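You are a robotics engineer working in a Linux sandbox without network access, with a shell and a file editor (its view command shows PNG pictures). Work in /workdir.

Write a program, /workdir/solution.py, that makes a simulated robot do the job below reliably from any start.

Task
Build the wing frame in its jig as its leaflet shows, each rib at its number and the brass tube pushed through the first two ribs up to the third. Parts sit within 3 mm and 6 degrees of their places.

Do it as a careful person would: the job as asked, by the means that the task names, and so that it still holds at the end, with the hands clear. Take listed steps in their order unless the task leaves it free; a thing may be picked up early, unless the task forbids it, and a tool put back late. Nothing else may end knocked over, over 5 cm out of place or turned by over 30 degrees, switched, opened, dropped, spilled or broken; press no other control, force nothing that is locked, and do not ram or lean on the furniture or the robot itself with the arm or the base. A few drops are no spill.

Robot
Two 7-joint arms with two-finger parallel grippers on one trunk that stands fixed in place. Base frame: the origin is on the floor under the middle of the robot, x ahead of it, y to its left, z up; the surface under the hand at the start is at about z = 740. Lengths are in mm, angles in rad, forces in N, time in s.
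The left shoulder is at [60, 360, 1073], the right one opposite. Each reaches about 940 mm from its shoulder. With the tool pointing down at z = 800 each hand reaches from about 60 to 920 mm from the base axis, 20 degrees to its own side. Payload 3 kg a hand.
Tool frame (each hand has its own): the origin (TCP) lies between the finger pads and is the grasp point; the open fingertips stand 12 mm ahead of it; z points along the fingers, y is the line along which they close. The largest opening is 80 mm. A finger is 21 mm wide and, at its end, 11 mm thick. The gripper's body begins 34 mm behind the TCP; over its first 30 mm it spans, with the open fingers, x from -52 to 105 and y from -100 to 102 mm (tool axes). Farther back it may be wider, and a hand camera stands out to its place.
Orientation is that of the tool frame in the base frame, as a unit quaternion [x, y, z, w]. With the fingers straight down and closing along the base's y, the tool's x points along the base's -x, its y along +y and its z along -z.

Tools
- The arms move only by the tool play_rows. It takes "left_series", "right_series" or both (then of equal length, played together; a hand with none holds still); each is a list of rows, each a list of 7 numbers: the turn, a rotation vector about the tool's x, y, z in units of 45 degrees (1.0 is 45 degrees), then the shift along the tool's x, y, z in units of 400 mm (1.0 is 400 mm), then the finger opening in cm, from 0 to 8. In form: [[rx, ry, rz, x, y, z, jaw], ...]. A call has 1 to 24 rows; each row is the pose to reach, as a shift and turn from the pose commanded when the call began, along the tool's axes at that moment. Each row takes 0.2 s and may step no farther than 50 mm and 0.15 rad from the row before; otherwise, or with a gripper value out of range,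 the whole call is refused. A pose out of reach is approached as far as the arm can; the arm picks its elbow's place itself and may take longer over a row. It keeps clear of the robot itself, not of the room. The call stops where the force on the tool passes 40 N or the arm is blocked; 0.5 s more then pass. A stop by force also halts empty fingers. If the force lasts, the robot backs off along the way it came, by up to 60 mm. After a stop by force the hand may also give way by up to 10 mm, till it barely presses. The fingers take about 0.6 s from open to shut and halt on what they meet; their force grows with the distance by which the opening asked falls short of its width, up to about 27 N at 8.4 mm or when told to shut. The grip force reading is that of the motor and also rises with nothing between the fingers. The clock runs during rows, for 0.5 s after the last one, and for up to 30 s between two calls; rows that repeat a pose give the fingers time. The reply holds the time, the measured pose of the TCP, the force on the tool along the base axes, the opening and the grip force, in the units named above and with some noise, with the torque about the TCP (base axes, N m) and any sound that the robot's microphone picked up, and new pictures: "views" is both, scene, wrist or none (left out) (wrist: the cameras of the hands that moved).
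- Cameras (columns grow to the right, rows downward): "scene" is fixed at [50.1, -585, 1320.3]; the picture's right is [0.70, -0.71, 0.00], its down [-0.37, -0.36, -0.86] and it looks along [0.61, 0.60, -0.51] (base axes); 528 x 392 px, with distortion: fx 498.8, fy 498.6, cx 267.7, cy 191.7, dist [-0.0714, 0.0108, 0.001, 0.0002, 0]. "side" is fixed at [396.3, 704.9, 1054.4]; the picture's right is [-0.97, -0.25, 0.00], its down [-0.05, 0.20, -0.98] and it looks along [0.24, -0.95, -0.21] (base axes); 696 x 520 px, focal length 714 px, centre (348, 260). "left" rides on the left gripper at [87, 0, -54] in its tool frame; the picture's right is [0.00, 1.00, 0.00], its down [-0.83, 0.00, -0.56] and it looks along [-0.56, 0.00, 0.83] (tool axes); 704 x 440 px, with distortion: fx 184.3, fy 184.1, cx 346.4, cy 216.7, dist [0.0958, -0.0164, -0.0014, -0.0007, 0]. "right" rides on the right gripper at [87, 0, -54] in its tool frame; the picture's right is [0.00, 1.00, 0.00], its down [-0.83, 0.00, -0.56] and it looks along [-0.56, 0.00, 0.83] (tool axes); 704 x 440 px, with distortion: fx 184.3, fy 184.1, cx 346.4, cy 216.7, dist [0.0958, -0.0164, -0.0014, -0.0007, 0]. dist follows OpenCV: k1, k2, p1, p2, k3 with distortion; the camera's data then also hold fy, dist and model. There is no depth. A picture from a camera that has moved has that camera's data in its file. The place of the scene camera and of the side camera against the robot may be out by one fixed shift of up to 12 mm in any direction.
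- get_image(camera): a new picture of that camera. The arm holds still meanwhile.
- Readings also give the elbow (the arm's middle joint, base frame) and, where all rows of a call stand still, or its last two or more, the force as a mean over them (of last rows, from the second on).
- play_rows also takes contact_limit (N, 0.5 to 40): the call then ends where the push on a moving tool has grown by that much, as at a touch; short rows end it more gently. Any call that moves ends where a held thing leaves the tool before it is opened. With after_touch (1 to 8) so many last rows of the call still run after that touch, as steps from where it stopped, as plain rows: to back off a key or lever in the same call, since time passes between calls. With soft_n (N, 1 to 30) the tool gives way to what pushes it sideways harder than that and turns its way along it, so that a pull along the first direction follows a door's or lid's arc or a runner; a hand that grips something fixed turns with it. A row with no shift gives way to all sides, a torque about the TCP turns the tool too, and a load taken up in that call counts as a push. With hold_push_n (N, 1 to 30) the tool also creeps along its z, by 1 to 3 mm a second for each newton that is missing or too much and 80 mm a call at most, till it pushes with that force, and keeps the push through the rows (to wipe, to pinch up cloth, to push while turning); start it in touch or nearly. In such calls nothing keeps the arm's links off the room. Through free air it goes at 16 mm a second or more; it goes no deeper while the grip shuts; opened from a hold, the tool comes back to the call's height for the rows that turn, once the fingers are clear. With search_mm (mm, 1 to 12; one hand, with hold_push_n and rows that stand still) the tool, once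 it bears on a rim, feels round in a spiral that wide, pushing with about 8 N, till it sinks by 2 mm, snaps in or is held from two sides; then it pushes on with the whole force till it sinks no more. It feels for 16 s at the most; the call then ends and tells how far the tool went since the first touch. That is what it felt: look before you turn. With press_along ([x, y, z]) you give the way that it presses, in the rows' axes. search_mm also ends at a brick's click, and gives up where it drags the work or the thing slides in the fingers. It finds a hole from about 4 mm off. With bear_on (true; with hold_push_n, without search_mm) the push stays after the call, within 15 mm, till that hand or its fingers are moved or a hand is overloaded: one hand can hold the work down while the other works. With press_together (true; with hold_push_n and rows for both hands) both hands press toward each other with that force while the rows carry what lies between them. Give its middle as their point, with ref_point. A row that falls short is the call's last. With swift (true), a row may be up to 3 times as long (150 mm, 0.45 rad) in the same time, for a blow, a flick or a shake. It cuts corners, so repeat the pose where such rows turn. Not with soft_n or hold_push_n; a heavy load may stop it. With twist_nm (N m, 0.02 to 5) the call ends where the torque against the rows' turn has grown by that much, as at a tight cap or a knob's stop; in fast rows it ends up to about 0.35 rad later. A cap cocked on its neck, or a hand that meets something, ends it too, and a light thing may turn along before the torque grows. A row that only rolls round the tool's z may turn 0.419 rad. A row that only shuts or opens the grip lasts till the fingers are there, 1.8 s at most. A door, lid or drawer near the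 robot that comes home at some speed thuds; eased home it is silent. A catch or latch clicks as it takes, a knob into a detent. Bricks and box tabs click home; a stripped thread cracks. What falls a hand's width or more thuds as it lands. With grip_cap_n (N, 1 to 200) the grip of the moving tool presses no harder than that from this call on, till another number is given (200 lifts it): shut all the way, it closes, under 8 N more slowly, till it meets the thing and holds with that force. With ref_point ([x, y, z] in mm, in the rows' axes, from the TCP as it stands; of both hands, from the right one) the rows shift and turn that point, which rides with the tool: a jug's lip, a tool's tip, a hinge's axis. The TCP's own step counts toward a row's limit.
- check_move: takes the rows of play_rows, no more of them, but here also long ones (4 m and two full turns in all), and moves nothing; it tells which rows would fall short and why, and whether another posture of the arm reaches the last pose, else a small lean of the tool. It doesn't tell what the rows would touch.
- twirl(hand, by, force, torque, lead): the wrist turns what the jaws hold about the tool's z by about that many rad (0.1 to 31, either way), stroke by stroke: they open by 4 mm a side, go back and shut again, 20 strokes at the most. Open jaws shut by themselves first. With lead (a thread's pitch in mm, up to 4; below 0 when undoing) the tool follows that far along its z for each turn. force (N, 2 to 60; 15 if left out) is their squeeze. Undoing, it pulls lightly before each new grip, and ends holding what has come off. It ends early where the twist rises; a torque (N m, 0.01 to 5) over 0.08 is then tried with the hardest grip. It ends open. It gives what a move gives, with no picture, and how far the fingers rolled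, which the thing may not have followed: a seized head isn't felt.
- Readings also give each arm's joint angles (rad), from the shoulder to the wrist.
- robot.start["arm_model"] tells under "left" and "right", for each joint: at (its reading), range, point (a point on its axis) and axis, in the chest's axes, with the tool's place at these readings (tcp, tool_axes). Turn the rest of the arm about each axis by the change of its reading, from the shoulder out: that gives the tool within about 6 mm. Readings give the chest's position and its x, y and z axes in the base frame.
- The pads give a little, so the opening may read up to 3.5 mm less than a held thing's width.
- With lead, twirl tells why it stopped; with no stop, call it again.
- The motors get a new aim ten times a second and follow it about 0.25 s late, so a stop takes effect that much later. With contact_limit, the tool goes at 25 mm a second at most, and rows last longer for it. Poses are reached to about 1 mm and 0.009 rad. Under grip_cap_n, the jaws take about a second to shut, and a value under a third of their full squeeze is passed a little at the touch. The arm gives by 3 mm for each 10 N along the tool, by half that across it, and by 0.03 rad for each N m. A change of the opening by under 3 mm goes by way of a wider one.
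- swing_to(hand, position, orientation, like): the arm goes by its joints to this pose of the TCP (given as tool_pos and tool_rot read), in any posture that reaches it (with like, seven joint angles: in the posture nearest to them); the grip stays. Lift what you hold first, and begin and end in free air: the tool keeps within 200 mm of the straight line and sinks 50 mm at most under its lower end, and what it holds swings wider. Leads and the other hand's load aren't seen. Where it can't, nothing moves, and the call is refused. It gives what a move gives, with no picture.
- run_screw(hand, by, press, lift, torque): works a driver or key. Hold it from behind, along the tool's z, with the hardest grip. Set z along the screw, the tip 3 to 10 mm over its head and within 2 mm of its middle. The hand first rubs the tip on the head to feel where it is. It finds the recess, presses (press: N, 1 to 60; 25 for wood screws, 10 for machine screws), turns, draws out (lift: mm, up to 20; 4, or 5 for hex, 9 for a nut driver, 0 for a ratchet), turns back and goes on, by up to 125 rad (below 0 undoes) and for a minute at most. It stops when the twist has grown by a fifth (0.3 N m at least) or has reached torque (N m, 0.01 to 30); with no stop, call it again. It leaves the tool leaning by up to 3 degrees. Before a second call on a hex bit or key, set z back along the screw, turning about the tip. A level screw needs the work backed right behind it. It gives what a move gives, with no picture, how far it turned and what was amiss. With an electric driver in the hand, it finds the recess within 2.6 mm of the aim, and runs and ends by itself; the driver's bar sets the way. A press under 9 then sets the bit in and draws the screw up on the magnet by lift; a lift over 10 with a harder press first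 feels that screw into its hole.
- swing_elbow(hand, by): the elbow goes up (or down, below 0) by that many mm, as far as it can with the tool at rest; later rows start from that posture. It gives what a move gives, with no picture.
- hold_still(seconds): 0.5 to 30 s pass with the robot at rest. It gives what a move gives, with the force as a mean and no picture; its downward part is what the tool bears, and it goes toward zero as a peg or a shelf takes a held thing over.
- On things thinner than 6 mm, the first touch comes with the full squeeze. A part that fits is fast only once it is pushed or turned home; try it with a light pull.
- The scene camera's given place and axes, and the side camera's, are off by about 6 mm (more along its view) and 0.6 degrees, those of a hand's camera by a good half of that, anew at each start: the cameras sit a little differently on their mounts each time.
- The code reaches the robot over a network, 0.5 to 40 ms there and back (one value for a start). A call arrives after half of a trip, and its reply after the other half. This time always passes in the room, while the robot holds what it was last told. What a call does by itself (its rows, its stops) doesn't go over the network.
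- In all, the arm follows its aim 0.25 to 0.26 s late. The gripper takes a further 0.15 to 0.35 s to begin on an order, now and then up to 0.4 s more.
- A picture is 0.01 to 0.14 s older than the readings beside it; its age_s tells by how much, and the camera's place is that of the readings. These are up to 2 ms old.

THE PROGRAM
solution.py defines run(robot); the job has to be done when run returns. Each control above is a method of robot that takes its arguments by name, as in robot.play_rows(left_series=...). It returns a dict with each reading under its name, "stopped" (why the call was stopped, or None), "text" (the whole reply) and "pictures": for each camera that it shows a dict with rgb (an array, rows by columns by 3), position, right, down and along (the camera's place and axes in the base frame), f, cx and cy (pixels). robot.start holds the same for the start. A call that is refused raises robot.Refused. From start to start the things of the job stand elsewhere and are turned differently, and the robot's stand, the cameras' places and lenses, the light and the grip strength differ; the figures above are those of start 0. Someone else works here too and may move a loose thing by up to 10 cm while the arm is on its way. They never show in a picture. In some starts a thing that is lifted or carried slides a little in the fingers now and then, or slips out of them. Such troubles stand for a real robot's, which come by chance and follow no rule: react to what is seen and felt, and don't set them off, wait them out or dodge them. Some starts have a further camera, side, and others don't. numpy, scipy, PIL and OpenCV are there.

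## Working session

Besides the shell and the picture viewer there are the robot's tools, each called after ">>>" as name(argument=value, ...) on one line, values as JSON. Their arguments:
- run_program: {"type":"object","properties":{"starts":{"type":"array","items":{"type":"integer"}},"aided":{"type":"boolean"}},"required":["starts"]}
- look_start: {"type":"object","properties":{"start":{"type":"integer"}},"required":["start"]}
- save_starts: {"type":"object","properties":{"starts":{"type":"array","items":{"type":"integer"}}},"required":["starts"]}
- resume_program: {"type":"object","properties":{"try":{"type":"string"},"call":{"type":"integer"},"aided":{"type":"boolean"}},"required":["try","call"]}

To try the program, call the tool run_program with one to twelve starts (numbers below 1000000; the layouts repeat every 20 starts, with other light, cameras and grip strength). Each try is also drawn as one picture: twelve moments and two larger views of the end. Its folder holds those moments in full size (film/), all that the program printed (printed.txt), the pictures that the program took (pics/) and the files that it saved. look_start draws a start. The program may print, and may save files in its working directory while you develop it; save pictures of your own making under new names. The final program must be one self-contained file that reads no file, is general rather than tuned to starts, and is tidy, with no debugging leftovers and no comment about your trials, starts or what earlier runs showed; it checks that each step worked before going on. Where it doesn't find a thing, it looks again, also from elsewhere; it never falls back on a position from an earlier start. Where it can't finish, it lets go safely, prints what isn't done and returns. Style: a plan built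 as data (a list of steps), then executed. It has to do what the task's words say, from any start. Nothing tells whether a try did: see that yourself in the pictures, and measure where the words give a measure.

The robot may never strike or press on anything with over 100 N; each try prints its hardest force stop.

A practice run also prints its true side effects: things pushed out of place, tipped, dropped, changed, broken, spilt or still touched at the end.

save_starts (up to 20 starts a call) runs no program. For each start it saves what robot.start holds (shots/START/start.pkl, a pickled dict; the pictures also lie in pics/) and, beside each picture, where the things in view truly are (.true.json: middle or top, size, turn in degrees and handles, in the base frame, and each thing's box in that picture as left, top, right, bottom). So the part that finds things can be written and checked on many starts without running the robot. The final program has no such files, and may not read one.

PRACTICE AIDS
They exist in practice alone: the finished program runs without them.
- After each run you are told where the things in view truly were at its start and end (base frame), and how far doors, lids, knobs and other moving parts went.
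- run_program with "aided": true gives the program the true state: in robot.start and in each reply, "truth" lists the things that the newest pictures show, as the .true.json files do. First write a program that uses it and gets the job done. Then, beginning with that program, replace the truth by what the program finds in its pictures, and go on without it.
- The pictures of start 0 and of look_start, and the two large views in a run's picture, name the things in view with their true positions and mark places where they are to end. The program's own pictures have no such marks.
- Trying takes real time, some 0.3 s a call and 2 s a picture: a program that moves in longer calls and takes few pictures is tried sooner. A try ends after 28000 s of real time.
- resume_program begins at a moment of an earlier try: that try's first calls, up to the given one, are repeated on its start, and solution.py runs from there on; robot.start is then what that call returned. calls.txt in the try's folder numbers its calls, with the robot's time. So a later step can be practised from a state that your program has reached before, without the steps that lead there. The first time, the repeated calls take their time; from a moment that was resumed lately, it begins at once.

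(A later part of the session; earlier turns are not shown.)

```bash
cd /workdir; cat src/g_steps.py
```

```text
# ---------------------------------------------------------------- handling the parts

NUDGED = (2.0, 2.0, 0.5, 0.05, 0.05, 1.0)
SLID = (0.5, 0.3, 5.0, 0.2, 0.3, 0.2)
SWAYED = (2.0, 2.0, 2.0, 8.0, 5.0, 5.0)
IN_PLACE = (2.0, 2.0, 4.0, 1.5, 3.0, 2.0)
THREADED = (3.0, 0.5, 0.2, 0.05, 0.2, 0.5)
# Where else to try, in mm to two sides, when a part does not go in at once.
POKES = ((0, 0), (-0.7, 0), (0, 0), (0.7, 0), (0, 1), (0, -1), (-1.6, 0), (1.6, 0), (0, 2), (0, -2))
# A rib that stops between these heights bears on the lower spar's edge; more force would roll the spar over.
ON_SPAR = (4.2, 6.3)
# A tube that aims too high or aside would tip the rib; one that aims too low is stopped harmlessly.
HOLE_POKES = ((0, 0), (0, 0.6), (0, 1.2), (-1, 0.5), (1, 0.5))
# Where a strip's cradle nearest to the tip lies, from the strip's middle.
LAST_CRADLE = -103.0
# How far the tube stands out beyond its place when it meets ribs 1 and 2.
AT_FIRST_RIB, AT_SECOND_RIB = 88.0, 44.0
# The fingers that feed the tube have room up to this far from the middle of its place.
LET_GO_AT = 59.5


def close_views(bench, hand, part, tool, count=3):
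    """Pictures from above a pose of the tool and from both sides of it, and of a strip's ends."""
    spots = [moved(tool @ pose((-20, aside, 0)), up * UP)
             for up, asides in ((70, (60, -60, 0)), (120, (-110, 110, 30, -30))) for aside in asides]
    views = bench.look_from(hand, spots + overlooks(part.middle), count)
    if not views:
        raise Setback(f"the {part.name} cannot be seen from near")
    if part.kind == "strip":
        for end in (-STRIP_HALF, STRIP_HALF):
            shift = apply(part.pose, (end, 0, 0)) - apply(tool, (CAMERA[0], 0, 0))
            views += bench.look_from(hand, [moved(tool, shift * (1, 1, 0) + (-back, 0, up))
                                            for back, up in ((40, 70), (80, 90), (130, 130))], 1)
    return views


def study(bench, part, hand, tool):
    """Takes a close look at the part and its neighbours."""
    views, expected = close_views(bench, hand, part, tool), part.pose
    if bench.fit_loose(views, part, [expected]) < 0.7:
        bench.spot(views, part, [expected], 12, np.arange(-12, 13, 2) if part.kind in ("block", "tube") else [0], 3)
        if part.kind == "rib" or bench.fit_loose(views, part, [part.pose]) < 0.6:
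            part.tumbled = part.kind != "block"
            raise Setback(f"the {part.name} is not where it was")
    for other in bench.known(part, bench.leaflet, bench.jig, *bench.built):
        if distance(part.shape, part.pose, other.bulk, other.pose, 25) < 25:
            bench.fit(views, other, other.slack)


def last_look(bench, hand, part):
    """Makes sure that the part, as far as the hand can see it, is still there."""
    view, seen, others = hand.look(), replace(part), bench.known(part)
    share = fit([view], seen, LYING, others)
    note("last look", part.name, share, len(outline_samples(view, part, others)[0]), inverse(part.pose) @ seen.pose)
    if len(outline_samples(view, part, others)[0]) > 15 and (share < 0.4 or np.linalg.norm((seen.pose - part.pose)[:3, 3]) > 4):
        raise Setback(f"the {part.name} has moved")


def shove(bench, part, push):
    hand, start = push.hand, push.start
    bench.travel(hand, moved(start, 35 * UP), push.opening)
    last_look(bench, hand, part)
    bench.tried.append(start)
    hand.settle_on(moved(start, (7 if push.on_top else 14) * UP))
    touched = hand.feel(moved(start, -3 * push.on_top * UP), 2.0, 1.0)
    amiss = (hand.tool - start)[2, 3] > 3 or push.on_top and not touched
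    note("shove down", touched, (hand.tool - start)[:3, 3], hand.force)
    if not amiss:
        if push.on_top:
            hand.drag(push.shift)
        else:
            if not touched:
                hand.settle_on(start)
            hand.feel(moved(hand.aim, push.shift), 6.0, 2.0)
        note("shoved", (hand.tool - start)[:3, 3], push.shift, hand.force)
        gone = (hand.tool - start)[:3, 3] * (1, 1, 0)
        part.pose = moved(part.pose, gone - 2 * unit(gone))
    hand.go(moved(hand.aim, 4 * UP), hand.aim @ pose((0, 0, -40)))
    if amiss:
        raise Setback(f"the fingers did not get to the {part.name}")


def make_room(bench, strip):
    """Pulls a strip toward the front of the stick holder as far as there is room; tells whether there was any."""
    shifts = free_shifts(bench, strip, forward(strip), 1, 14) if strip.pose is not None else []
    push = choose_push(bench, strip, shifts[-2]) if len(shifts) > 5 else None
    if push:
        shove(bench, strip, push)
    return bool(push)


def grasp(part, grip):
    """Feels its way to the part from 25 mm off and shuts the fingers on it."""
    hand, tool = grip.hand, grip.tool
    before = tool @ pose((0, 0, -25))
    hand.settle_on(before)
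    if hand.feel(tool, 2.5, 1.5) and (inverse(tool) @ hand.tool)[2, 3] < -2.5:
        note("blocked", inverse(tool) @ hand.tool, hand.force)
        hand.go(before)
        raise Setback(f"the fingers met something beside the {part.name}")
    hand.settle_on(tool)
    if part.tumbled:
        hand.feel(hand.aim @ pose((0, 0, 1.2)), 1.5, 0.5)
    hand.set_jaw(0, grip_cap_n=HANDLING[part.kind].force)
    middle = (inverse(grip.hold)[0, 3], 0, part.shape.high[2] / 2)
    offset = apply(inverse(hand.tool) @ part.pose, middle) - apply(grip.hold, middle)
    note("gripped", part.name, hand.gap, grip.width, offset, hand.force)
    if not max(0.7, grip.width - 4) < hand.gap < grip.width + 1.5:
        hand.set_jaw(round(grip.opening))
        hand.go(before)
        raise Setback(f"the fingers missed the {part.name}")
    hand.load, hand.hold, hand.origin = part, moved(grip.hold, offset * (1, 0, 1)), part.pose


def pick(bench, part, grip):
    hand = grip.hand
    bench.travel(hand, moved(grip.tool @ pose((0, 0, -25)), 15 * UP), round(grip.opening))
    last_look(bench, hand, part)
    grasp(part, grip)
    hand.go(moved(hand.aim, 35 * UP), step=10.0)


def measure_hold(bench, hand, views):
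    """Finds how the held part lies in the fingers, between which it may have swung."""
    part = hand.load
    starts = [hand.tool @ pose(y=swing) @ hand.hold for swing in (0, 10, -10, 22, -22)]
    share = bench.best_fit(views, part, starts, SWAYED, (8, 4, 2), starts[0], 200)
    note("MEASURED", part.name, share, inverse(starts[0]) @ part.pose)
    if share < 0.4:
        part.pose = starts[0]
        raise Setback(f"the {part.name} cannot be made out in the hand")
    hand.hold = inverse(hand.tool) @ part.pose


def hand_over(bench, giver, grip, place):
    """Has the other hand take the held part at the place, if the arms can do that; tells whether they did."""
    part, taker, opening = giver.load, grip.hand, grip.width + RECEIVE
    bench.park(taker)
    if not giver.can_go(place @ inverse(giver.hold)):
        return False
    bench.travel(giver, place @ inverse(giver.hold))
    if not taker.can_go(*(place @ inverse(grip.hold) @ pose((0, 0, -back)) for back in (150, 0))):
        return False
    note("handover", describe(grip, None), grip.makeshift, place @ inverse(giver.hold), place @ inverse(grip.hold))
    views = [giver.look()]
    for back in (150, 80):
        bench.travel(taker, part.pose @ inverse(grip.hold) @ pose((0, 0, -back)), opening)
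        views.append(taker.look())
    measure_hold(bench, giver, views)
    if not meeting(Grip(giver, giver.hold, giver.gap), grip, 5):
        return False
    try:
        grasp(part, replace(grip, tool=part.pose @ inverse(grip.hold), opening=opening))
        giver.load = taker.origin = None
        giver.set_jaw(giver.gap + 12)
    finally:
        empty = giver if taker.load else taker
        empty.go(empty.aim @ pose((0, 0, -90)), step=15.0)
    return True


def regrip(bench, grip, rungs):
    """Passes a part from hand to hand till it is no longer held by a makeshift grip; gives the grip it ends in."""
    giver = grip.hand
    for _ in range(6):
        if not grip.makeshift:
            return grip
        grip = next((taken for taken, place in handovers(giver, rungs) if hand_over(bench, giver, taken, place)), None)
        if not grip:
            break
        giver = grip.hand
    raise Setback(f"the hands find no way to turn the {giver.load.name}")


def let_go(hand):
    hand.load = None
    hand.set_jaw(hand.gap + 1 + RELEASE)
    hand.go(moved(hand.aim, 35 * UP), step=10.0)


def lower(bench, hand, place):
    """Brings the held part down till it touches; gives how far above the place that is."""
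    tool = place @ inverse(hand.hold)
    bench.travel(hand, moved(tool, 40 * UP))
    hand.settle_on(moved(tool, 24 * UP))
    hand.feel(moved(tool, -1.5 * UP), 1.5, 1.5)
    note("lowered", inverse(tool) @ hand.tool, hand.force)
    return (hand.tool - tool)[2, 3]


def fetch(bench, part, stations):
    """Gets the part into a hand that can take it to the stations; gives that hand."""
    if part.pose is None:
        raise Setback(f"the {part.name} was not found")
    if push := push_into_open(bench, part):
        shove(bench, part, push)
    for _ in range(6):
        route = choose_route(bench, part, stations)
        if route:
            study(bench, part, route.grip.hand, moved(route.grip.tool, (part.pose - route.source)[:3, 3]))
            route = choose_route(bench, part, stations)
        if not route:
            strips = [other for other in bench.known(part, *bench.built) if other.kind == "strip"
                      and distance(part.shape, part.pose, other.shape, other.pose, 60) < 60]
            if not any(make_room(bench, strip) for strip in sorted(strips, key=lambda strip: strip.middle[0])):
                raise Setback(f"there is no room to grip the {part.name}")
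            continue
        if route.push:
            shove(bench, part, route.push)
            continue
        part.pose = route.source
        pick(bench, part, route.grip)
        grip = regrip(bench, route.grip, route.rungs)
        part.tumbled = False
        if grip.rest is None:
            return grip.hand
        if lower(bench, grip.hand, grip.rest) > 4:
            raise Setback(f"the {part.name} could not be set down")
        let_go(grip.hand)
        part.pose = grip.rest
    raise Setback(f"the {part.name} could not be brought into reach")


def check_jig(bench, view):
    if bench.fit([view], bench.jig, NUDGED) < 0.6:
        raise Setback("the jig is not where it was")


def check_hold(bench, hand):
    """Looks at the jig, and at how far the held part has slid down in the fingers."""
    view, part = hand.look(), hand.load
    check_jig(bench, view)
    seen = replace(part)
    share = fit([view], seen, SLID, bench.known(part), (9, 6, 3, 2))
    sunk = (inverse(part.pose) @ seen.pose)[2, 3]
    note("HOLD", part.name, share, sunk, hand.gap)
    if share > 0.6 and sunk < -1.5:
        part.pose, hand.hold = part.pose @ pose(sunk * UP), hand.hold @ pose(sunk * UP)


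def guard_spar(bench, keeper):
    """Stands the shut fingers just over the lower spar's outer cradle on their side, so that it cannot be levered out."""
    y = max(CRADLE_YS) if keeper.sign > 0 else min(CRADLE_YS)
    tool = bench.jig.pose @ on_tip((SPAR_X, y, SEAT + 7.3), -90 * keeper.sign, 0)
    if keeper.spare_reach(tool) > 3:
        with contextlib.suppress(OutOfReach):
            bench.travel(keeper, moved(tool, 35 * UP), 0)
            keeper.go(moved(tool, 4 * UP), step=12.0)
            keeper.settle_on(tool)
    note("guard", inverse(tool) @ keeper.tool, keeper.force)


def slope_of(strip):
    """The angle at which a strip lies on its last cradle with its root end just over the stop."""
    return np.degrees((strip.stop + 2) / (STRIP_HALF - LAST_CRADLE))


def landing(bench, part):
    """Where a part is set down. A strip lands tip end first and short of the tip block, which is easily tipped."""
    if part.kind != "strip":
        return bench.home(part)
    return bench.home(part) @ pose((LAST_CRADLE + 4, 0, 0), y=-slope_of(part)) @ pose((-LAST_CRADLE, 0, 0))


def slides_in(bench, hand):
    """Slides the landed strip up to the tip block, then lays its root end down; tells whether it met the block."""
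    strip = hand.load
    way, slope = -bench.home(strip)[:3, 0], slope_of(strip)
    hand.play([moved(hand.aim, (1.4 + np.radians(slope) * (STRIP_HALF + LAST_CRADLE)) * UP)] * 2)
    met = hand.press(way, 2.5, 9)
    tip = strip.pose @ pose((-STRIP_HALF, 0, 0))
    note("slid", met, inverse(bench.home(strip)) @ tip, hand.force @ bench.home(strip)[:3, :3])
    if met:
        hand.bear(hand.path(hand.aim, tip @ pose(y=slope) @ inverse(tip) @ hand.aim, 1.0, ease=False), way, 2.0)
        note("levelled", inverse(bench.home(strip)) @ strip.pose, hand.force @ bench.home(strip)[:3, :3])
        hand.press(-UP, 4.5, 6)
        note("pressed", inverse(bench.home(strip)) @ strip.pose, hand.force @ bench.home(strip)[:3, :3])
    return met


def seat(bench, hand):
    """Presses the held part into its place, feeling round for the way in if it catches."""
    def height():
        return (hand.tool - goal @ inverse(hand.hold))[2, 3]

    part, goal = hand.load, landing(bench, hand.load)
    bench.travel(hand, moved(goal @ inverse(hand.hold), 32 * UP))
    if part.overhang == hand.sign:
        guard_spar(bench, bench.other(hand))
    for along, across in (poke for poke in POKES if part.kind != "strip" or not poke[0]):
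        check_hold(bench, hand)
        goal = landing(bench, part)
        entry = next((up for up in range(8, 26) if bench.fits(part.shape, moved(goal, up * UP), 3.0, part)), 26)
        hand.settle_on(moved(goal @ pose((along, across, 0)), entry * UP) @ inverse(hand.hold))
        hand.press(-UP, 3.0, entry + 3, enough=1.2)
        if part.kind != "rib" or not ON_SPAR[0] < height() < ON_SPAR[1]:
            hand.press(-UP, 4.5, height() + 3)
        note("poke", along, across, entry, inverse(goal) @ part.pose, hand.force @ goal[:3, :3])
        if height() < 3.2 and (part.kind != "strip" or slides_in(bench, hand)):
            return let_go(hand)
        hand.go(moved(hand.aim, (32 - height()) * UP), step=10.0)
    raise Setback(f"the {part.name} does not go into its place")


def find_tip(bench, hand):
    """Bears the held tube's tip down on the spar's stop.

    That turns the tube back if it has swung in the fingers, and tells the height of its tip.
    """
    def top():
        return bench.jig.pose @ pose((SPAR_X, 166.5, SEAT + SPAR_STOP), z=90)

    def tool_at(up):
        return moved(top(), up * UP) @ pose(y=-2) @ pose(-edge) @ inverse(hand.hold)

    edge, grip = np.array([2 - TUBE_HALF, 0, -4]), inverse(hand.hold)[0, 3]
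    bench.travel(hand, tool_at(22))
    check_jig(bench, hand.look())
    hand.settle_on(tool_at(17))
    for depth in (0.8, 1.6, 2.4, 3.2):
        hand.feel(tool_at(-depth), 8.0, 1.5)
        hand.play([hand.aim] * 3)
        if hand.force[2] > 0.8:
            break
    rise = top()[2, 3] - apply(hand.load.pose, edge)[2]
    note("TIP", depth, rise, hand.force)
    hand.hold = hand.hold @ pose((grip, 0, 0), y=np.degrees(rise / (grip - edge[0]))) @ pose((-grip, 0, 0))
    hand.go(tool_at(4), step=12)


def stands_out(bench, tube):
    """How far the tube has yet to go to its place."""
    return (inverse(bench.home(tube)) @ tube.pose)[0, 3]


def thread(bench, hand):
    """Feeds the held tube through ribs 1 and 2 as far as the fingers have room."""
    tube = hand.load

    def tool_at(out, first=(0, 0), second=(0, 0)):
        """The tool's pose when the tube aims this far beside and above the two holes."""
        aside, up = np.subtract(first, second) / (AT_FIRST_RIB - AT_SECOND_RIB)
        line = twist((AT_FIRST_RIB - TUBE_HALF, first[0], first[1] - 0.3, 0, -up, aside))
        return bench.home(tube) @ line @ pose((out - AT_FIRST_RIB + TUBE_HALF, 0, 0)) @ inverse(hand.hold)

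    def enters(face, end, *aims):
        if all(hand.feel(tool_at(face + 3, *aims), 3.5, 1.5) for _ in range(3)):
            raise Setback("the tube jams")
        hand.settle_on(tool_at(face + 3, *aims))
        note("feed", face, aims, inverse(bench.home(tube)) @ tube.pose, hand.force)
        return hand.work_up_to(tool_at(end, *aims), 2.0, 0.6) or stands_out(bench, tube) < min(end + 1, face - 1.4)

    def enters_first(aim):
        find_tip(bench, hand)
        outside_rib = tool_at(AT_FIRST_RIB + 8, aim, aim)
        hand.go(moved(outside_rib, (hand.aim - outside_rib)[2, 3] * UP), outside_rib, step=12)
        entered = enters(AT_FIRST_RIB, AT_FIRST_RIB - 6, aim, aim)
        if not entered:
            hand.go(outside_rib, step=6)
        return entered

    last = LET_GO_AT - inverse(hand.hold)[0, 3]
    first = next(filter(enters_first, HOLE_POKES), None)
    try:
        if first is None or not any(enters(AT_SECOND_RIB, last, first, np.add(first, poke)) for poke in HOLE_POKES):
            raise Setback("the tube does not go through the ribs")
    except Setback:
        hand.go(moved(hand.aim, (tool_at(AT_FIRST_RIB + 8) - hand.aim)[:3, 3] * (1, 1, 0)), step=3)
        raise
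    let_go(hand)


def push_home(bench, tube):
    """Pushes the tube's end with shut fingers till its other end is at rib 3; gives the hand that did it."""
    def tool_at(out, flip):
        return bench.home(tube) @ tool_pose((TUBE_HALF + 10.9 + out, 0, 6.5), flip)

    def spare(hand, flip):
        return min(hand.spare_reach(tool_at(out, flip)) for out in (0, AT_SECOND_RIB + 7))

    hand, flip = max(itertools.product(bench.hands, (0, 180)), key=lambda choice: spare(*choice))
    bench.travel(hand, moved(tool_at(AT_SECOND_RIB + 7, flip), 30 * UP), 0)
    hand.go(tool_at(AT_SECOND_RIB + 7, flip), step=12)
    hand.settle_on(tool_at(AT_SECOND_RIB + 5, flip))
    if hand.work_up_to(tool_at(3, flip), 3.0, 1.0):
        hand.work_up_to(tool_at(-0.1, flip), 2.5, 0.5)
    note("pushed", inverse(bench.home(tube)) @ hand.tool, hand.force)
    out = (hand.tool - tool_at(0, flip))[:3, 3] @ bench.home(tube)[:3, 0]
    bench.build_in(tube, tube.home @ pose((out, 0, 0)))
    hand.go(tool_at(out + 8, flip), moved(tool_at(out + 8, flip), 35 * UP), step=10)
    if out > 1.2:
        raise Setback("the tube stops short of rib 3")
    return hand


def is_at(bench, views, part, place):
    """Measures where the part is; tells whether its ends are near enough to theirs at this place in the jig."""
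    seen = replace(part)
    share = fit(views, seen, THREADED if part.kind == "tube" else IN_PLACE, bench.known(part))
    off = inverse(bench.jig.pose @ place) @ seen.pose
    miss = np.abs(apply(off, part.shape.ends) - part.shape.ends).max(0)
    note("PLACED", part.name, share, off, miss)
    if part not in bench.built:
        part.pose = seen.pose
    return share > 0.6 and np.all(miss < (3.5, 2.5, 2.5))


def confirm(bench, hand, part, place):
    """Looks whether the part, which the hand may just have left, is at this place in the jig; if so, it counts as built."""
    views = close_views(bench, hand, part, moved(hand.aim, -42 * UP), 2) if hand else bench.look_round(part.middle)
    bench.fit(views, bench.jig, NUDGED)
    if not is_at(bench, views, part, place):
        raise Setback(f"the {part.name} is not in its place")
    bench.build_in(part, place)
```

```bash
cd /workdir; sed -n 355,380p runs/050_start226/log.txt | cut -c1-220; sed -n 725,740p runs/050_start226/calls.txt | cut -c1-220; echo; grep -n -E 'STEP|SETBACK|DROPPED|stopped|SOUND|T-moved|RESULT|handover|route|MEAS' runs/050_start207/log.txt | cut -c1-230 | awk '/DROPPED rib 2/{f=1} f' | head -40
```

```text
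1610 #678 UNWOUND (-0.45 0.15 0.09 2.06 -0.02 0.92 -0.34) [599.10 -559.80 999.80 | 180.00 0.11 179.77]
1611 #679 can_go left every row is in reach
1617 #681 can_go right every row is in reach
1617 #681 handover Rf x20 z19.5 l0 r0 o0 c4 False [537.96 12.39 967.50 | -99.08 20.86 155.83] [502.04 -12.39 952.50 | 99.08 20.86 -155.83]
1619 #682 T-held rib 2 (0.27 -0.38 -0.64) (180.00 81.00)
1628 #686 T-held rib 2 (0.27 -0.38 -0.64) (-180.00 81.00)
1632 #688 T-held rib 2 (0.27 -0.38 -0.64) (-180.00 81.00)
1632 #688 fit rib 2 3 0.56 [512.80 12.33 956.94 | -83.98 21.03 -157.01]
1632 #688 fit rib 2 3 0.57 [511.22 16.83 956.16 | -82.72 20.52 -153.81]
1632 #688 fit rib 2 3 0.51 [510.48 10.91 956.51 | -81.21 19.33 -146.63]
1632 #688 fit rib 2 3 0.63 [509.32 23.31 955.88 | -91.90 23.54 -174.09]
1632 #688 fit rib 2 3 0.78 [511.89 6.97 957.98 | -77.36 15.09 -130.38]
1632 #688 MEASURED rib 2 0.78 [2.11 -1.60 6.29 | -4.38 -25.04 0.07]
1664 #713 gripped rib 2 2.70 4.00 (-0.24 0.30 -0.88) (0.03 0.15 -0.10)
1670 #715 STATE seat rib 2
1679 #718 parked (-0.32 0.16 -0.04 2.06 0.01 0.92 -0.36)
1694 #722 T-held rib 2 (-3.36 0.02 -17.54) (-90.00 24.00)
1694 #722 fit jig 1 0.91 [538.98 -70.52 754.61 | -0.03 -0.00 0.03]
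1694 #722 HOLD rib 2 0.33 4.71 3.00
1706 #731 stopped stopped in row 1 (right hand): the held thing left the tool; the commanded pose is now the measured one
1706 #731 SHORT [524.85 45.49 799.88 | 179.97 -0.00 0.03] [524.90 44.50 799.30 | -179.89 0.11 0.00] 179.98 time: 1076.8 (0.23 0.70 0.50 1.93 -0.52 0.65 -2.09)
1706 #731 SETBACK the right hand stopped in row 1 (right hand): the held thing left the tool; the commanded pose is now the measured one 
1708 #732 stopped stopped in row 1 (right hand): the held thing left the tool; the commanded pose is now the measured one
1708 #732 SHORT [524.90 44.50 835.00 | -179.89 0.11 0.00] [524.80 44.50 799.20 | -179.89 0.11 0.00] 183.81 time: 1077.5 (0.23 0.70 0.50 1.93 -0.53 0.65 -2.09)
1713 #735 T-moved rib 2 (529.00 46.00 792.00 -90.00 24.00) (533.00 46.00 777.00 -90.00 0.00)
1713 #735 T-moved black thumb nut (670.00 -375.00 745.00 -90.00 0.00) (720.00 -435.00 745.00 -90.00 0.00)
725 1071.9 s play_rows
726 1072.6 s play_rows
727 1073.3 s play_rows
728 1074.0 s play_rows
729 1074.8 s play_rows
730 1075.5 s play_rows
731 1076.8 s play_rows
732 1077.5 s play_rows
733 1079.2 s play_rows
734 1084.5 s play_rows
735 1084.5 s get_image
736 1086.8 s play_rows
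737 1086.8 s get_image
738 1089.2 s play_rows
739 1089.2 s get_image
740 1089.9 s play_rows

273:1330 #545 DROPPED rib 2 [689.05 88.63 801.25 | -0.01 -0.04 72.22]
275:1330 #545 STEP stand rib 2 at its number 0
276:1330 #545 SETBACK the rib 2 was not found 
278:1344 #550 T-moved rib 2 (699.00 114.00 762.00 -18.00 0.00) (684.00 121.00 756.00 73.00 90.00)
346:1479 #581 STEP stand rib 2 at its number 1
347:1523 #581 route rib 2 54.55 L MAKESHIFT [78.00 -6.00 5.05 | 90.00 0.00 -0.00] w10.1 r0 o18 c45 None
351:1578 #588 route rib 2 54.55 L MAKESHIFT [78.00 -6.00 5.05 | 90.00 0.00 -0.00] w10.1 r0 o18 c45 None
354:1608 #608 SETBACK the hands find no way to turn the rib 2 
424:1730 #656 STEP stand rib 2 at its number 2
425:1742 #656 route rib 2 52.88 L MAKESHIFT [78.00 -6.00 5.05 | 90.00 0.00 -0.00] w10.1 r0 o22 c43 None
429:1786 #664 route rib 2 52.88 L MAKESHIFT [78.00 -6.00 5.05 | 90.00 0.00 -0.00] w10.1 r0 o22 c43 None
432:1816 #692 SETBACK the hands find no way to turn the rib 2 
502:1927 #735 STEP stand rib 2 at its number 3
503:1938 #735 route rib 2 57.76 L MAKESHIFT [85.42 -8.41 3.85 | -90.00 0.00 165.00] w7.7 r0 o20 c48 None
507:1973 #741 route rib 2 57.76 L MAKESHIFT [85.42 -8.41 3.85 | -90.00 0.00 165.00] w7.7 r0 o20 c48 None
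512:2007 #772 handover R MAKESHIFT [-9.08 0.00 10.15 | 0.00 45.00 180.00] w4.0 r0 o0 c1 True [477.27 14.26 945.01 | -142.62 7.98 158.23] [562.73 -14.26 974.99 | 132.52 -10.74 -158.53]
514:2008 #773 T-moved rib 3 (546.00 160.00 762.00 -18.00 0.00) (550.00 160.00 762.00 -18.00 0.00)
515:2008 #773 T-moved rib 4 (637.00 129.00 762.00 -18.00 0.00) (641.00 128.00 762.00 -18.00 0.00)
516:2008 #773 T-moved rib 5 (514.00 166.00 762.00 -18.00 0.00) (518.00 166.00 762.00 -18.00 0.00)
517:2008 #773 T-moved rib 6 (666.00 116.00 762.00 -18.00 0.00) (670.00 114.00 762.00 -18.00 0.00)
518:2008 #773 T-moved rib 7 (574.00 143.00 762.00 -18.00 0.00) (578.00 142.00 762.00 -18.00 0.00)
520:2014 #776 T-moved rib holder (604.00 130.00 749.00 -18.00 0.00) (608.00 129.00 749.00 -18.00 0.00)
527:2018 #778 MEASURED rib 2 0.74 [0.12 -0.32 -4.52 | -0.62 -2.51 0.13]
532:2063 #810 handover L MAKESHIFT [65.38 0.00 10.15 | 180.00 0.00 180.00] w4.0 r0 o0 c7 True [551.35 -13.43 973.09 | 99.08 20.86 -155.83] [488.65 13.43 946.91 | -99.08 20.86 155.83]
541:2079 #817 MEASURED rib 2 0.93 [0.69 -0.03 -1.31 | 0.25 -0.98 0.15]
546:2126 #848 handover Rf x20 z19.5 l0 r0 o0 c4 False [497.29 4.45 953.97 | -90.00 14.88 -180.00] [542.71 -4.45 966.03 | 90.00 14.88 180.00]
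555:2137 #854 MEASURED rib 2 0.84 [-0.48 -0.13 -0.26 | 0.26 -1.57 0.06]
570:2210 #894 T-moved rib 2 (583.00 -54.00 808.00 -90.00 1.00) (582.00 -53.00 777.00 -90.00 0.00)
573:2213 #896 RESULT stand rib 2 at its number True
574:2213 #896 route rib 3 3.33 R x20 z19.5 l0 r0 o16 c3 None
577:2225 #903 route rib 3 5.73 R x20 z19.5 l-8 r0 o16 c6 None
580:2246 #922 DROPPED rib 3 [541.81 135.52 815.48 | -0.32 -0.25 72.09]
582:2246 #922 STEP stand rib 3 at its number 0
583:2246 #922 SETBACK the rib 3 was not found 
648:2338 #959 STEP stand rib 3 at its number 1
649:2338 #959 route rib 3 5.73 R x20 z19.5 l-8 r0 o16 c6 None
653:2361 #969 route rib 3 3.33 R x20 z19.5 l0 r0 o16 c3 None
667:2409 #1012 T-moved rib 3 (582.00 -97.00 809.00 -90.00 0.00) (580.00 -98.00 777.00 -90.00 0.00)
670:2412 #1014 RESULT stand rib 3 at its number True
```

```bash
cd /workdir; cat src/f_grip.py
```

```text
# ---------------------------------------------------------------- choosing grips

@dataclass(frozen=True)
class Handling:
    """How a kind of part is gripped. spots: (along, height) in its frame, the best first."""
    spots: tuple
    rolls: tuple
    lean_cost: float
    force: float


HANDLING = {
    "block": Handling(((-3, 15), (-3, 18), (-17, 18), (10, 15), (-24, 18)), (0, 5, -5), 0.3, 12),
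    "strip": Handling(((-56.3, 9.5), (-12.3, 9.5), (-98, 9.5), (75.7, 9.5)), (0, 3, -3, 6, -6, 9, -9, 12, -12), 0.3, 20),
    "rib": Handling(((19.5, 19.5),), (0, 8, -8, 16, -16, 24, -24), 0.3, 20),
    "tube": Handling(((18, 2), (16.5, 2), (24, 2), (18, 9), (24, 9), (30, 9), (8, 9), (0, 9)), (0, 5, -5), 1.0, 20),
}
LEANS = (0, 8, -8, 16, -16, 24, -24)
# The room that is wished for between each finger and the part on the way down, the least first.
PLAYS = (0.7, 1.2, 1.6, 2.5, 4.0, 6.0)
# How much wider than the part the fingers open to let go of it, and to take it from the other hand.
RELEASE, RECEIVE = 4.0, 20.0


@dataclass
class Grip:
    """hold: the part's pose in the tool's frame.

    Not every grip can take the part to its place: it may have to be set down at a rest for a better one or,
    from a makeshift grip, be passed to the other hand.
    """
    hand: Hand
    hold: np.ndarray
    width: float
    cost: float = 0.0
    rest: np.ndarray = None
    makeshift: bool = False
    tool: np.ndarray = None
    opening: float = 0.0


@dataclass
class Push:
    """Fingers that go to start and move a part by the shift: from behind it, or by bearing on its top."""
    hand: Hand
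    start: np.ndarray
    shift: np.ndarray
    opening: float
    on_top: bool


@dataclass
class Route:
    """How a part is taken: by the grip from the source pose, after a push by the shift if need be, then down the rungs."""
    cost: float
    source: np.ndarray
    grip: Grip
    shift: np.ndarray = None
    push: Push = None
    rungs: list = ()


def width_of(part):
    return part.shape.high[1] - part.shape.low[1]


def serves(bench, part, hand, tool, stations):
    """Whether the hand, standing like the tool in the part's frame, can bring the part to all the stations."""
    releasing = gripper_shape(round(width_of(part) + RELEASE))
    return (all(hand.spare_reach(station @ tool) > 3 for station in stations)
            and all(bench.fits(releasing, station @ tool, 0.8, part) for station in stations))


def grips_for(bench, part, goals):
    """The ways to hold the part that serve one of the goals: (cost, stations, rest), the best first."""
    handling, grips = HANDLING[part.kind], []
    for hand, (rank, (along, height)), flip, lean in itertools.product(
            bench.hands, enumerate(handling.spots), (0, 180), LEANS):
        tool = tool_pose((along, 0, height), flip, lean)
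        for cost, stations, rest in goals:
            if serves(bench, part, hand, tool, stations):
                cost += 2.5 * rank + flip / 45 + handling.lean_cost * abs(lean) + 12 * (part.overhang == -hand.sign)
                grips.append(Grip(hand, inverse(tool), width_of(part), cost, rest))
                break
    return grips


def spots_along(part, count, inset):
    return np.linspace(part.shape.low[0] + inset, part.shape.high[0] - inset, count)


def clasps(bench, part, tool, cost):
    """Makeshift grips by either hand standing about like the tool in the part's frame; none if it would slip off."""
    points = apply(inverse(tool), part.shape.points)
    abreast = points[np.abs(points[:, 0]) < 9]
    within = abreast[abreast[:, 2] < 11.3, 1]
    if len(within) < 4 or np.ptp(within) < 0.85 * np.ptp(abreast[:, 1]):
        return []
    hold, width = moved(inverse(tool), (0, -(within.min() + within.max()) / 2, 0)), np.ptp(within)
    if distance(gripper_shape(round(width + RECEIVE)), np.eye(4), part.shape, hold, 3) < 3:
        return []
    return [Grip(hand, hold, width, cost, makeshift=True) for hand in bench.hands]


def makeshift_grips(bench, part):
    """Grips from above on a part that lies any way up."""
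    grips = []
    for turn in (turn for turn in range(0, 360, 90) if (part.pose @ pose(x=turn))[2, 2] > 0.6):
        points = apply(pose(x=-turn), part.shape.points)
        for along, depth, lean, flip in itertools.product(
                spots_along(part, 11, 12), (12, 8, 6, 4.6, 3.8, 3, 2.3), (0, 15, -15, 30, -30), (0, 180)):
            top = points[np.abs(points[:, 0] - along) < 9, 2].max()
            grips += clasps(bench, part, pose(x=turn) @ on_tip((along, 0, top - depth), flip, lean),
                            0.1 * abs(along) + 30 / depth + abs(lean) * (0.2 + 1 / depth))
    return grips


def meeting(first, second, margin=10):
    """How two hands can have their grips on a part at once: the turn of their wrists and its pose, or None."""
    ends = [grip.hand.offer @ grip.hold for grip in (first, second)]
    if first.hand is second.hand or angle_between(*ends) > 120:
        return None
    place = between(*ends, 0.5)
    tools = [place @ inverse(grip.hold) for grip in (first, second)]
    shapes = [gripper_shape(round(grip.width + RECEIVE)) for grip in (first, second)]
    if min(tool[0, 2] for tool in tools) < -0.75 or distance(shapes[0], tools[0], shapes[1], tools[1], margin) < margin:
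        return None
    return angle_between(*ends) / 2, moved(place, EXCHANGE - (tools[0] + tools[1])[:3, 3] / 2)


def ladder(bench, part, goals):
    """Three rungs of grips: the goals, those from which one handover leads to a goal, and those that need two."""
    spares, rungs = [], [goals]
    for along, lean, flip in itertools.product(spots_along(part, 7, 6), range(0, 360, 45), (0, 180)):
        spares += clasps(bench, part, tool_pose((along, 0, part.shape.middle[2]), flip, lean), 0.1 * abs(along))
    for _ in range(2):
        rungs.append([spare for spare in spares if any(meeting(spare, grip) for grip in rungs[-1])])
    return rungs


def handovers(giver, rungs):
    """Ways to pass the held part on down the ladder, the shortest first: the next grip and the part's pose."""
    for rung in rungs:
        options = [(grip, *met) for grip in rung if (met := meeting(Grip(giver, giver.hold, giver.gap), grip))]
        for grip, _, place in sorted(options, key=lambda option: option[0].cost + 0.3 * option[1])[:8]:
            yield grip, place


def free_spot(bench, hand):
    """A pose in which the held part can be left on the mat, upright if the hand can hold it so."""
    part, lying = hand.load, np.eye(4) if hand.hold[2, 2] < -0.8 else DOWN @ hand.hold
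    lowest = min(apply(lying, part.shape.corners)[:, 2].min(),
                 apply(lying @ inverse(hand.hold), gripper_shape(round(hand.gap)).corners)[:, 2].min())
    for margin, x, y, yaw in itertools.product((25, 10, 3), range(400, 800, 15), range(-300, 450, 25), (0, 90, -90)):
        spot = pose((x, y, TABLE + 1 - lowest), z=yaw) @ lying
        if (outside(apply(spot, part.shape.corners), bench.mat).max() < -8
                and bench.is_free(hand, spot @ inverse(hand.hold), hand.gap + RELEASE, margin)):
            return moved(spot, -UP)
    raise Setback(f"there is no room to put the {part.name} down")


def best_grip(bench, part, source, grips, surcharge=lambda grip: 0):
    """The best of the grips for which there is room when the part lies at the source, or None."""
    half, options = part.shape.high[2] / 2, []
    for grip, roll in itertools.product(grips, HANDLING[part.kind].rolls):
        tool = source @ pose((0, 0, half), x=roll) @ moved(inverse(grip.hold), (0, 0, -half))
        spare = grip.hand.spare_reach(tool)
        if spare > 3:
            options.append(replace(grip, tool=tool, cost=grip.cost + 0.8 * abs(roll) + 0.3 * max(0, 25 - spare),
                                   opening=grip.width + 2 * half * np.sin(np.radians(abs(roll)))))
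    best, least = None, np.inf
    for grip in sorted(options, key=lambda option: option.cost):
        if least < grip.cost + 20 / PLAYS[-1]:
            break
        plays = list(itertools.takewhile(lambda play: bench.fits(
            gripper_shape(round(grip.opening + 2 * play)), grip.tool, min(0.7 * play, 3.0), part), PLAYS))
        cost = grip.cost + 20 / plays[-1] if plays else np.inf
        if cost < least and (cost := cost + surcharge(grip)) < least:
            best, least = replace(grip, opening=grip.opening + 2 * plays[-1], cost=cost), cost
    return best


def has_room(bench, part, push, margin):
    stops = [moved(push.start, push.shift * share) for share in np.linspace(0, 1, 6)]
    return (min(push.hand.spare_reach(stops[0]), push.hand.spare_reach(stops[-1])) > 3 * margin
            and all(bench.fits(gripper_shape(round(push.opening)), stop, margin, part) for stop in stops))


def on_tip(place, yaw, lean):
    """The tool's pose that has the lowest edge of its fingertips at the place."""
    return tool_pose(place, yaw, lean) @ pose((-10.9 * np.sign(lean), 0, -12))


def rakes(bench, strip, shift, leans):
    """Ways to pull a strip sideways with the open fingers behind it."""
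    side, half = np.sign(shift @ strip.pose[:3, 1]), width_of(strip) / 2
    for lean, facing, hand, along, level in itertools.product(leans, (1, -1), bench.hands, (-25, 25, 0), (-1, 3, 5, 7)):
        def tool_at(back):
            return on_tip((along, -side * back, level), -90 * side * facing, lean * facing)
        if level < strip.shape.high[2] - 2 and hand.spare_reach(strip.pose @ tool_at(half + 4)) > 3:
            touch = next(back for back in np.arange(half + 8, -half, -0.5)
                         if distance(gripper_shape(round(WIDE)), tool_at(back - 0.5), strip.shape, np.eye(4), 1) <= 0)
            if touch > 0.7 * half:
                yield Push(hand, strip.pose @ tool_at(touch + 2), shift + 2 * unit(shift), WIDE, False)


def drags(bench, part, shift):
    """Ways to slide a part with the fingertips on its top. Narrow strips would roll over."""
    def top_at(x, y, z=0):
        above = apply(part.pose, (x, y, z)) + 100 * UP
        return above - UP * part.shape.hit(apply(inverse(part.pose), above), -UP[None] @ part.pose[:3, :3])[0]

    across, along = (heading(part.pose) + np.array(turns) for turns in ((90, -90), (0, 180)))
    if part.kind == "block":
        for lean, hand in itertools.product((0, 10, -10, 20, -20, 28, -28, 35, -35), bench.hands):
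            outward = hand.bearing(part.middle)
            yield from (Push(hand, on_tip(top_at(-8, -2), yaw, lean), shift, 0, True)
                        for yaw in (outward, outward + 180, *across, *along))
    elif part.kind == "strip" and width_of(part) > 10:
        for lean, hand, x, yaw in itertools.product((10, -10, 20, -20, 24, -24), bench.hands, (0, -75, 75), across):
            yield Push(hand, on_tip(top_at(x, 0), yaw, lean), shift, 30, True)
    elif part.kind == "tube":
        for hand, aside, yaw in itertools.product(bench.hands, (0, 2, -2, 4, -4), across):
            yield Push(hand, on_tip(top_at(0, 0), yaw, 0) @ pose((aside, 0, 0)), shift, 0, True)
    elif part.kind == "rib":
        for x, hand, yaw in itertools.product((25, 40, 10), bench.hands, (*across, *along)):
            yield Push(hand, on_tip(top_at(x, 0, 9), yaw, 0), shift, 0, True)


def choose_push(bench, part, shift):
    """A way to move the part by the shift that has not been tried yet, or None."""
    ways = drags(bench, part, shift)
    if part.kind == "strip":
        ways = itertools.chain(rakes(bench, part, shift, (1e-3, 8, 16, 20, 25)), ways, rakes(bench, part, shift, (35, 45)))
    fresh = (push for push in ways if not bench.has_tried(push.start))
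    return next((push for margin, pushes in zip((2.5, 1.0), itertools.tee(fresh))
                 for push in pushes if has_room(bench, part, push, margin)), None)


def free_shifts(bench, part, way, step, far):
    """The shifts along the way by which the part can slide without meeting anything."""
    def overhang(shift):
        return max(0, outside(apply(part.pose, part.shape.corners) + shift, bench.mat).max())

    def is_clear(shift):
        return bench.fits(part.shape, moved(part.pose, shift + 1.8 * UP), 1, part) and overhang(shift) <= overhang(0)
    return list(itertools.takewhile(is_clear, (way * length for length in np.arange(step, far, step))))


def forward(strip):
    """The level direction across the strip that points toward the robot."""
    return unit(strip.pose[:3, 1] * (1, 1, 0)) * -np.sign(strip.pose[0, 1])


def shifts_for(bench, part):
    """The shifts by which the part could be pushed to a better place, the shortest first."""
    shifts = []
    if part.kind == "strip":
        shifts = free_shifts(bench, part, forward(part), 4, 60)[1:]
    elif part.kind == "block":
        for angle in range(75, 286, 15):
            shifts += free_shifts(bench, part, pose(z=angle)[:3, 0], 12, 125)
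    elif part.kind == "tube" and (part.is_down or part.tumbled):
        for end, veer in itertools.product((0, 180), (0, 3, -3, 6, -6)):
            shifts += free_shifts(bench, part, pose(z=heading(part.pose) + end + veer)[:3, 0], 15, 170)
    return sorted(shifts, key=np.linalg.norm)


def push_into_open(bench, part):
    """For a rib on its side where upright fingers have no room: a push to where they have. Else None."""
    def is_open(shift, margin):
        tools = (on_tip(apply(part.pose, (x, 0, 9)) + shift - UP, heading(part.pose), 0) for x in (-20, 5, 25, 45))
        return any(max(hand.spare_reach(tool) for hand in bench.hands) > 10 and bench.fits(gripper_shape(26), tool, margin, part)
                   for tool in tools)

    if part.kind != "rib" or not part.is_down or is_open(0, 2):
        return None
    shifts = [shift for angle in range(0, 360, 10) for shift in free_shifts(bench, part, pose(z=angle)[:3, 0], 8, 200)]
    pushes = (choose_push(bench, part, shift) for shift in sorted(shifts, key=np.linalg.norm) if is_open(shift, 5))
    return next(filter(None, pushes), None)


def rests_for(bench, part):
    """Where the part can be set down for a new grip."""
    rests = []
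    if part.kind == "block":
        rests = [bench.jig.pose @ pose((x, y + aside, SEAT + RIB_CRADLE), z=turn)
                 for y in RIB_YS[1:4] for turn, x, aside in ((0, -13, -1.5), (180, -25, 1.5))]
    elif part.kind == "tube":
        rests = [bench.rack.pose @ pose((-48, y, 22), z=turn) for turn in (90, -90) for y in (0, -8, 8)]
    return [rest for rest in rests if bench.fits(part.shape, moved(rest, 1.8 * UP), 0.3, part)]


def lies_of(part, where):
    """The poses in which the part looks the same as in this one."""
    return [where, where @ pose(z=180)] if part.kind == "tube" else [where]


def can_rise(bench, part, source):
    """Whether no other part hangs over the part when it lies at the source; built ones may stand close beside it."""
    return all(distance(part.shape, moved(source, up * UP), other.shape, other.pose, 1) > (-2.2 if other in bench.built else -0.8)
               for other in bench.known(part) if other.kind != "fixture" for up in (5, 10, 15, 22))


def proper_grips(bench, part, stations):
    """The grips that take the part to the stations, at once or by way of a rest."""
    direct = grips_for(bench, part, [(0, stations, None)])
    goals = []
    for rest in rests_for(bench, part):
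        onward = [best_grip(bench, part, lie, direct) for lie in lies_of(part, rest)]
        if any(onward):
            goals.append((6 + min(grip.cost for grip in onward if grip), [rest], rest))
    return direct + grips_for(bench, part, sorted(goals, key=lambda goal: goal[0]))


def awkward_route(bench, part, stations, goals):
    """A way to take a tumbled part by a makeshift grip, which either happens to do or is passed on; or None."""
    def will_do(grip):
        return grip.hold[2, 2] < -0.8 and serves(bench, part, grip.hand, inverse(grip.hold), stations)

    def surcharge(grip):
        costs = (12 + 8 * count for count, rung in enumerate(rungs) if any(meeting(grip, onward) for onward in rung))
        return 0 if will_do(grip) else next(costs, np.inf)

    rungs = ladder(bench, part, goals)
    grip = best_grip(bench, part, part.pose, makeshift_grips(bench, part), surcharge)
    return grip and Route(grip.cost + 10, part.pose, replace(grip, makeshift=not will_do(grip)), rungs=rungs)


def choose_route(bench, part, stations):
    """The least awkward way to take the part to the stations, or None."""
    grips = proper_grips(bench, part, stations)
    routes = []
    for shift in [np.zeros(3)] + shifts_for(bench, part):
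        effort = 9 * shift.any() + 0.08 * np.linalg.norm(shift)
        if routes and min(route.cost for route in routes) < effort + 6:
            break
        for source in lies_of(part, moved(part.pose, shift)):
            if grip := can_rise(bench, part, source) and best_grip(bench, part, source, grips):
                routes.append(Route(grip.cost + effort, source, grip, shift if shift.any() else None))
    if part.tumbled and not any(route.cost < 25 and route.shift is None for route in routes):
        routes += filter(None, [awkward_route(bench, part, stations, grips)])
    for route in sorted(routes, key=lambda route: route.cost):
        route.push = None if route.shift is None else choose_push(bench, part, route.shift)
        if route.push or route.shift is None:
            note("route", part.name, route.cost, describe(route.grip, route.source), route.push and describe_push(route.push))
            return route
    return None
```

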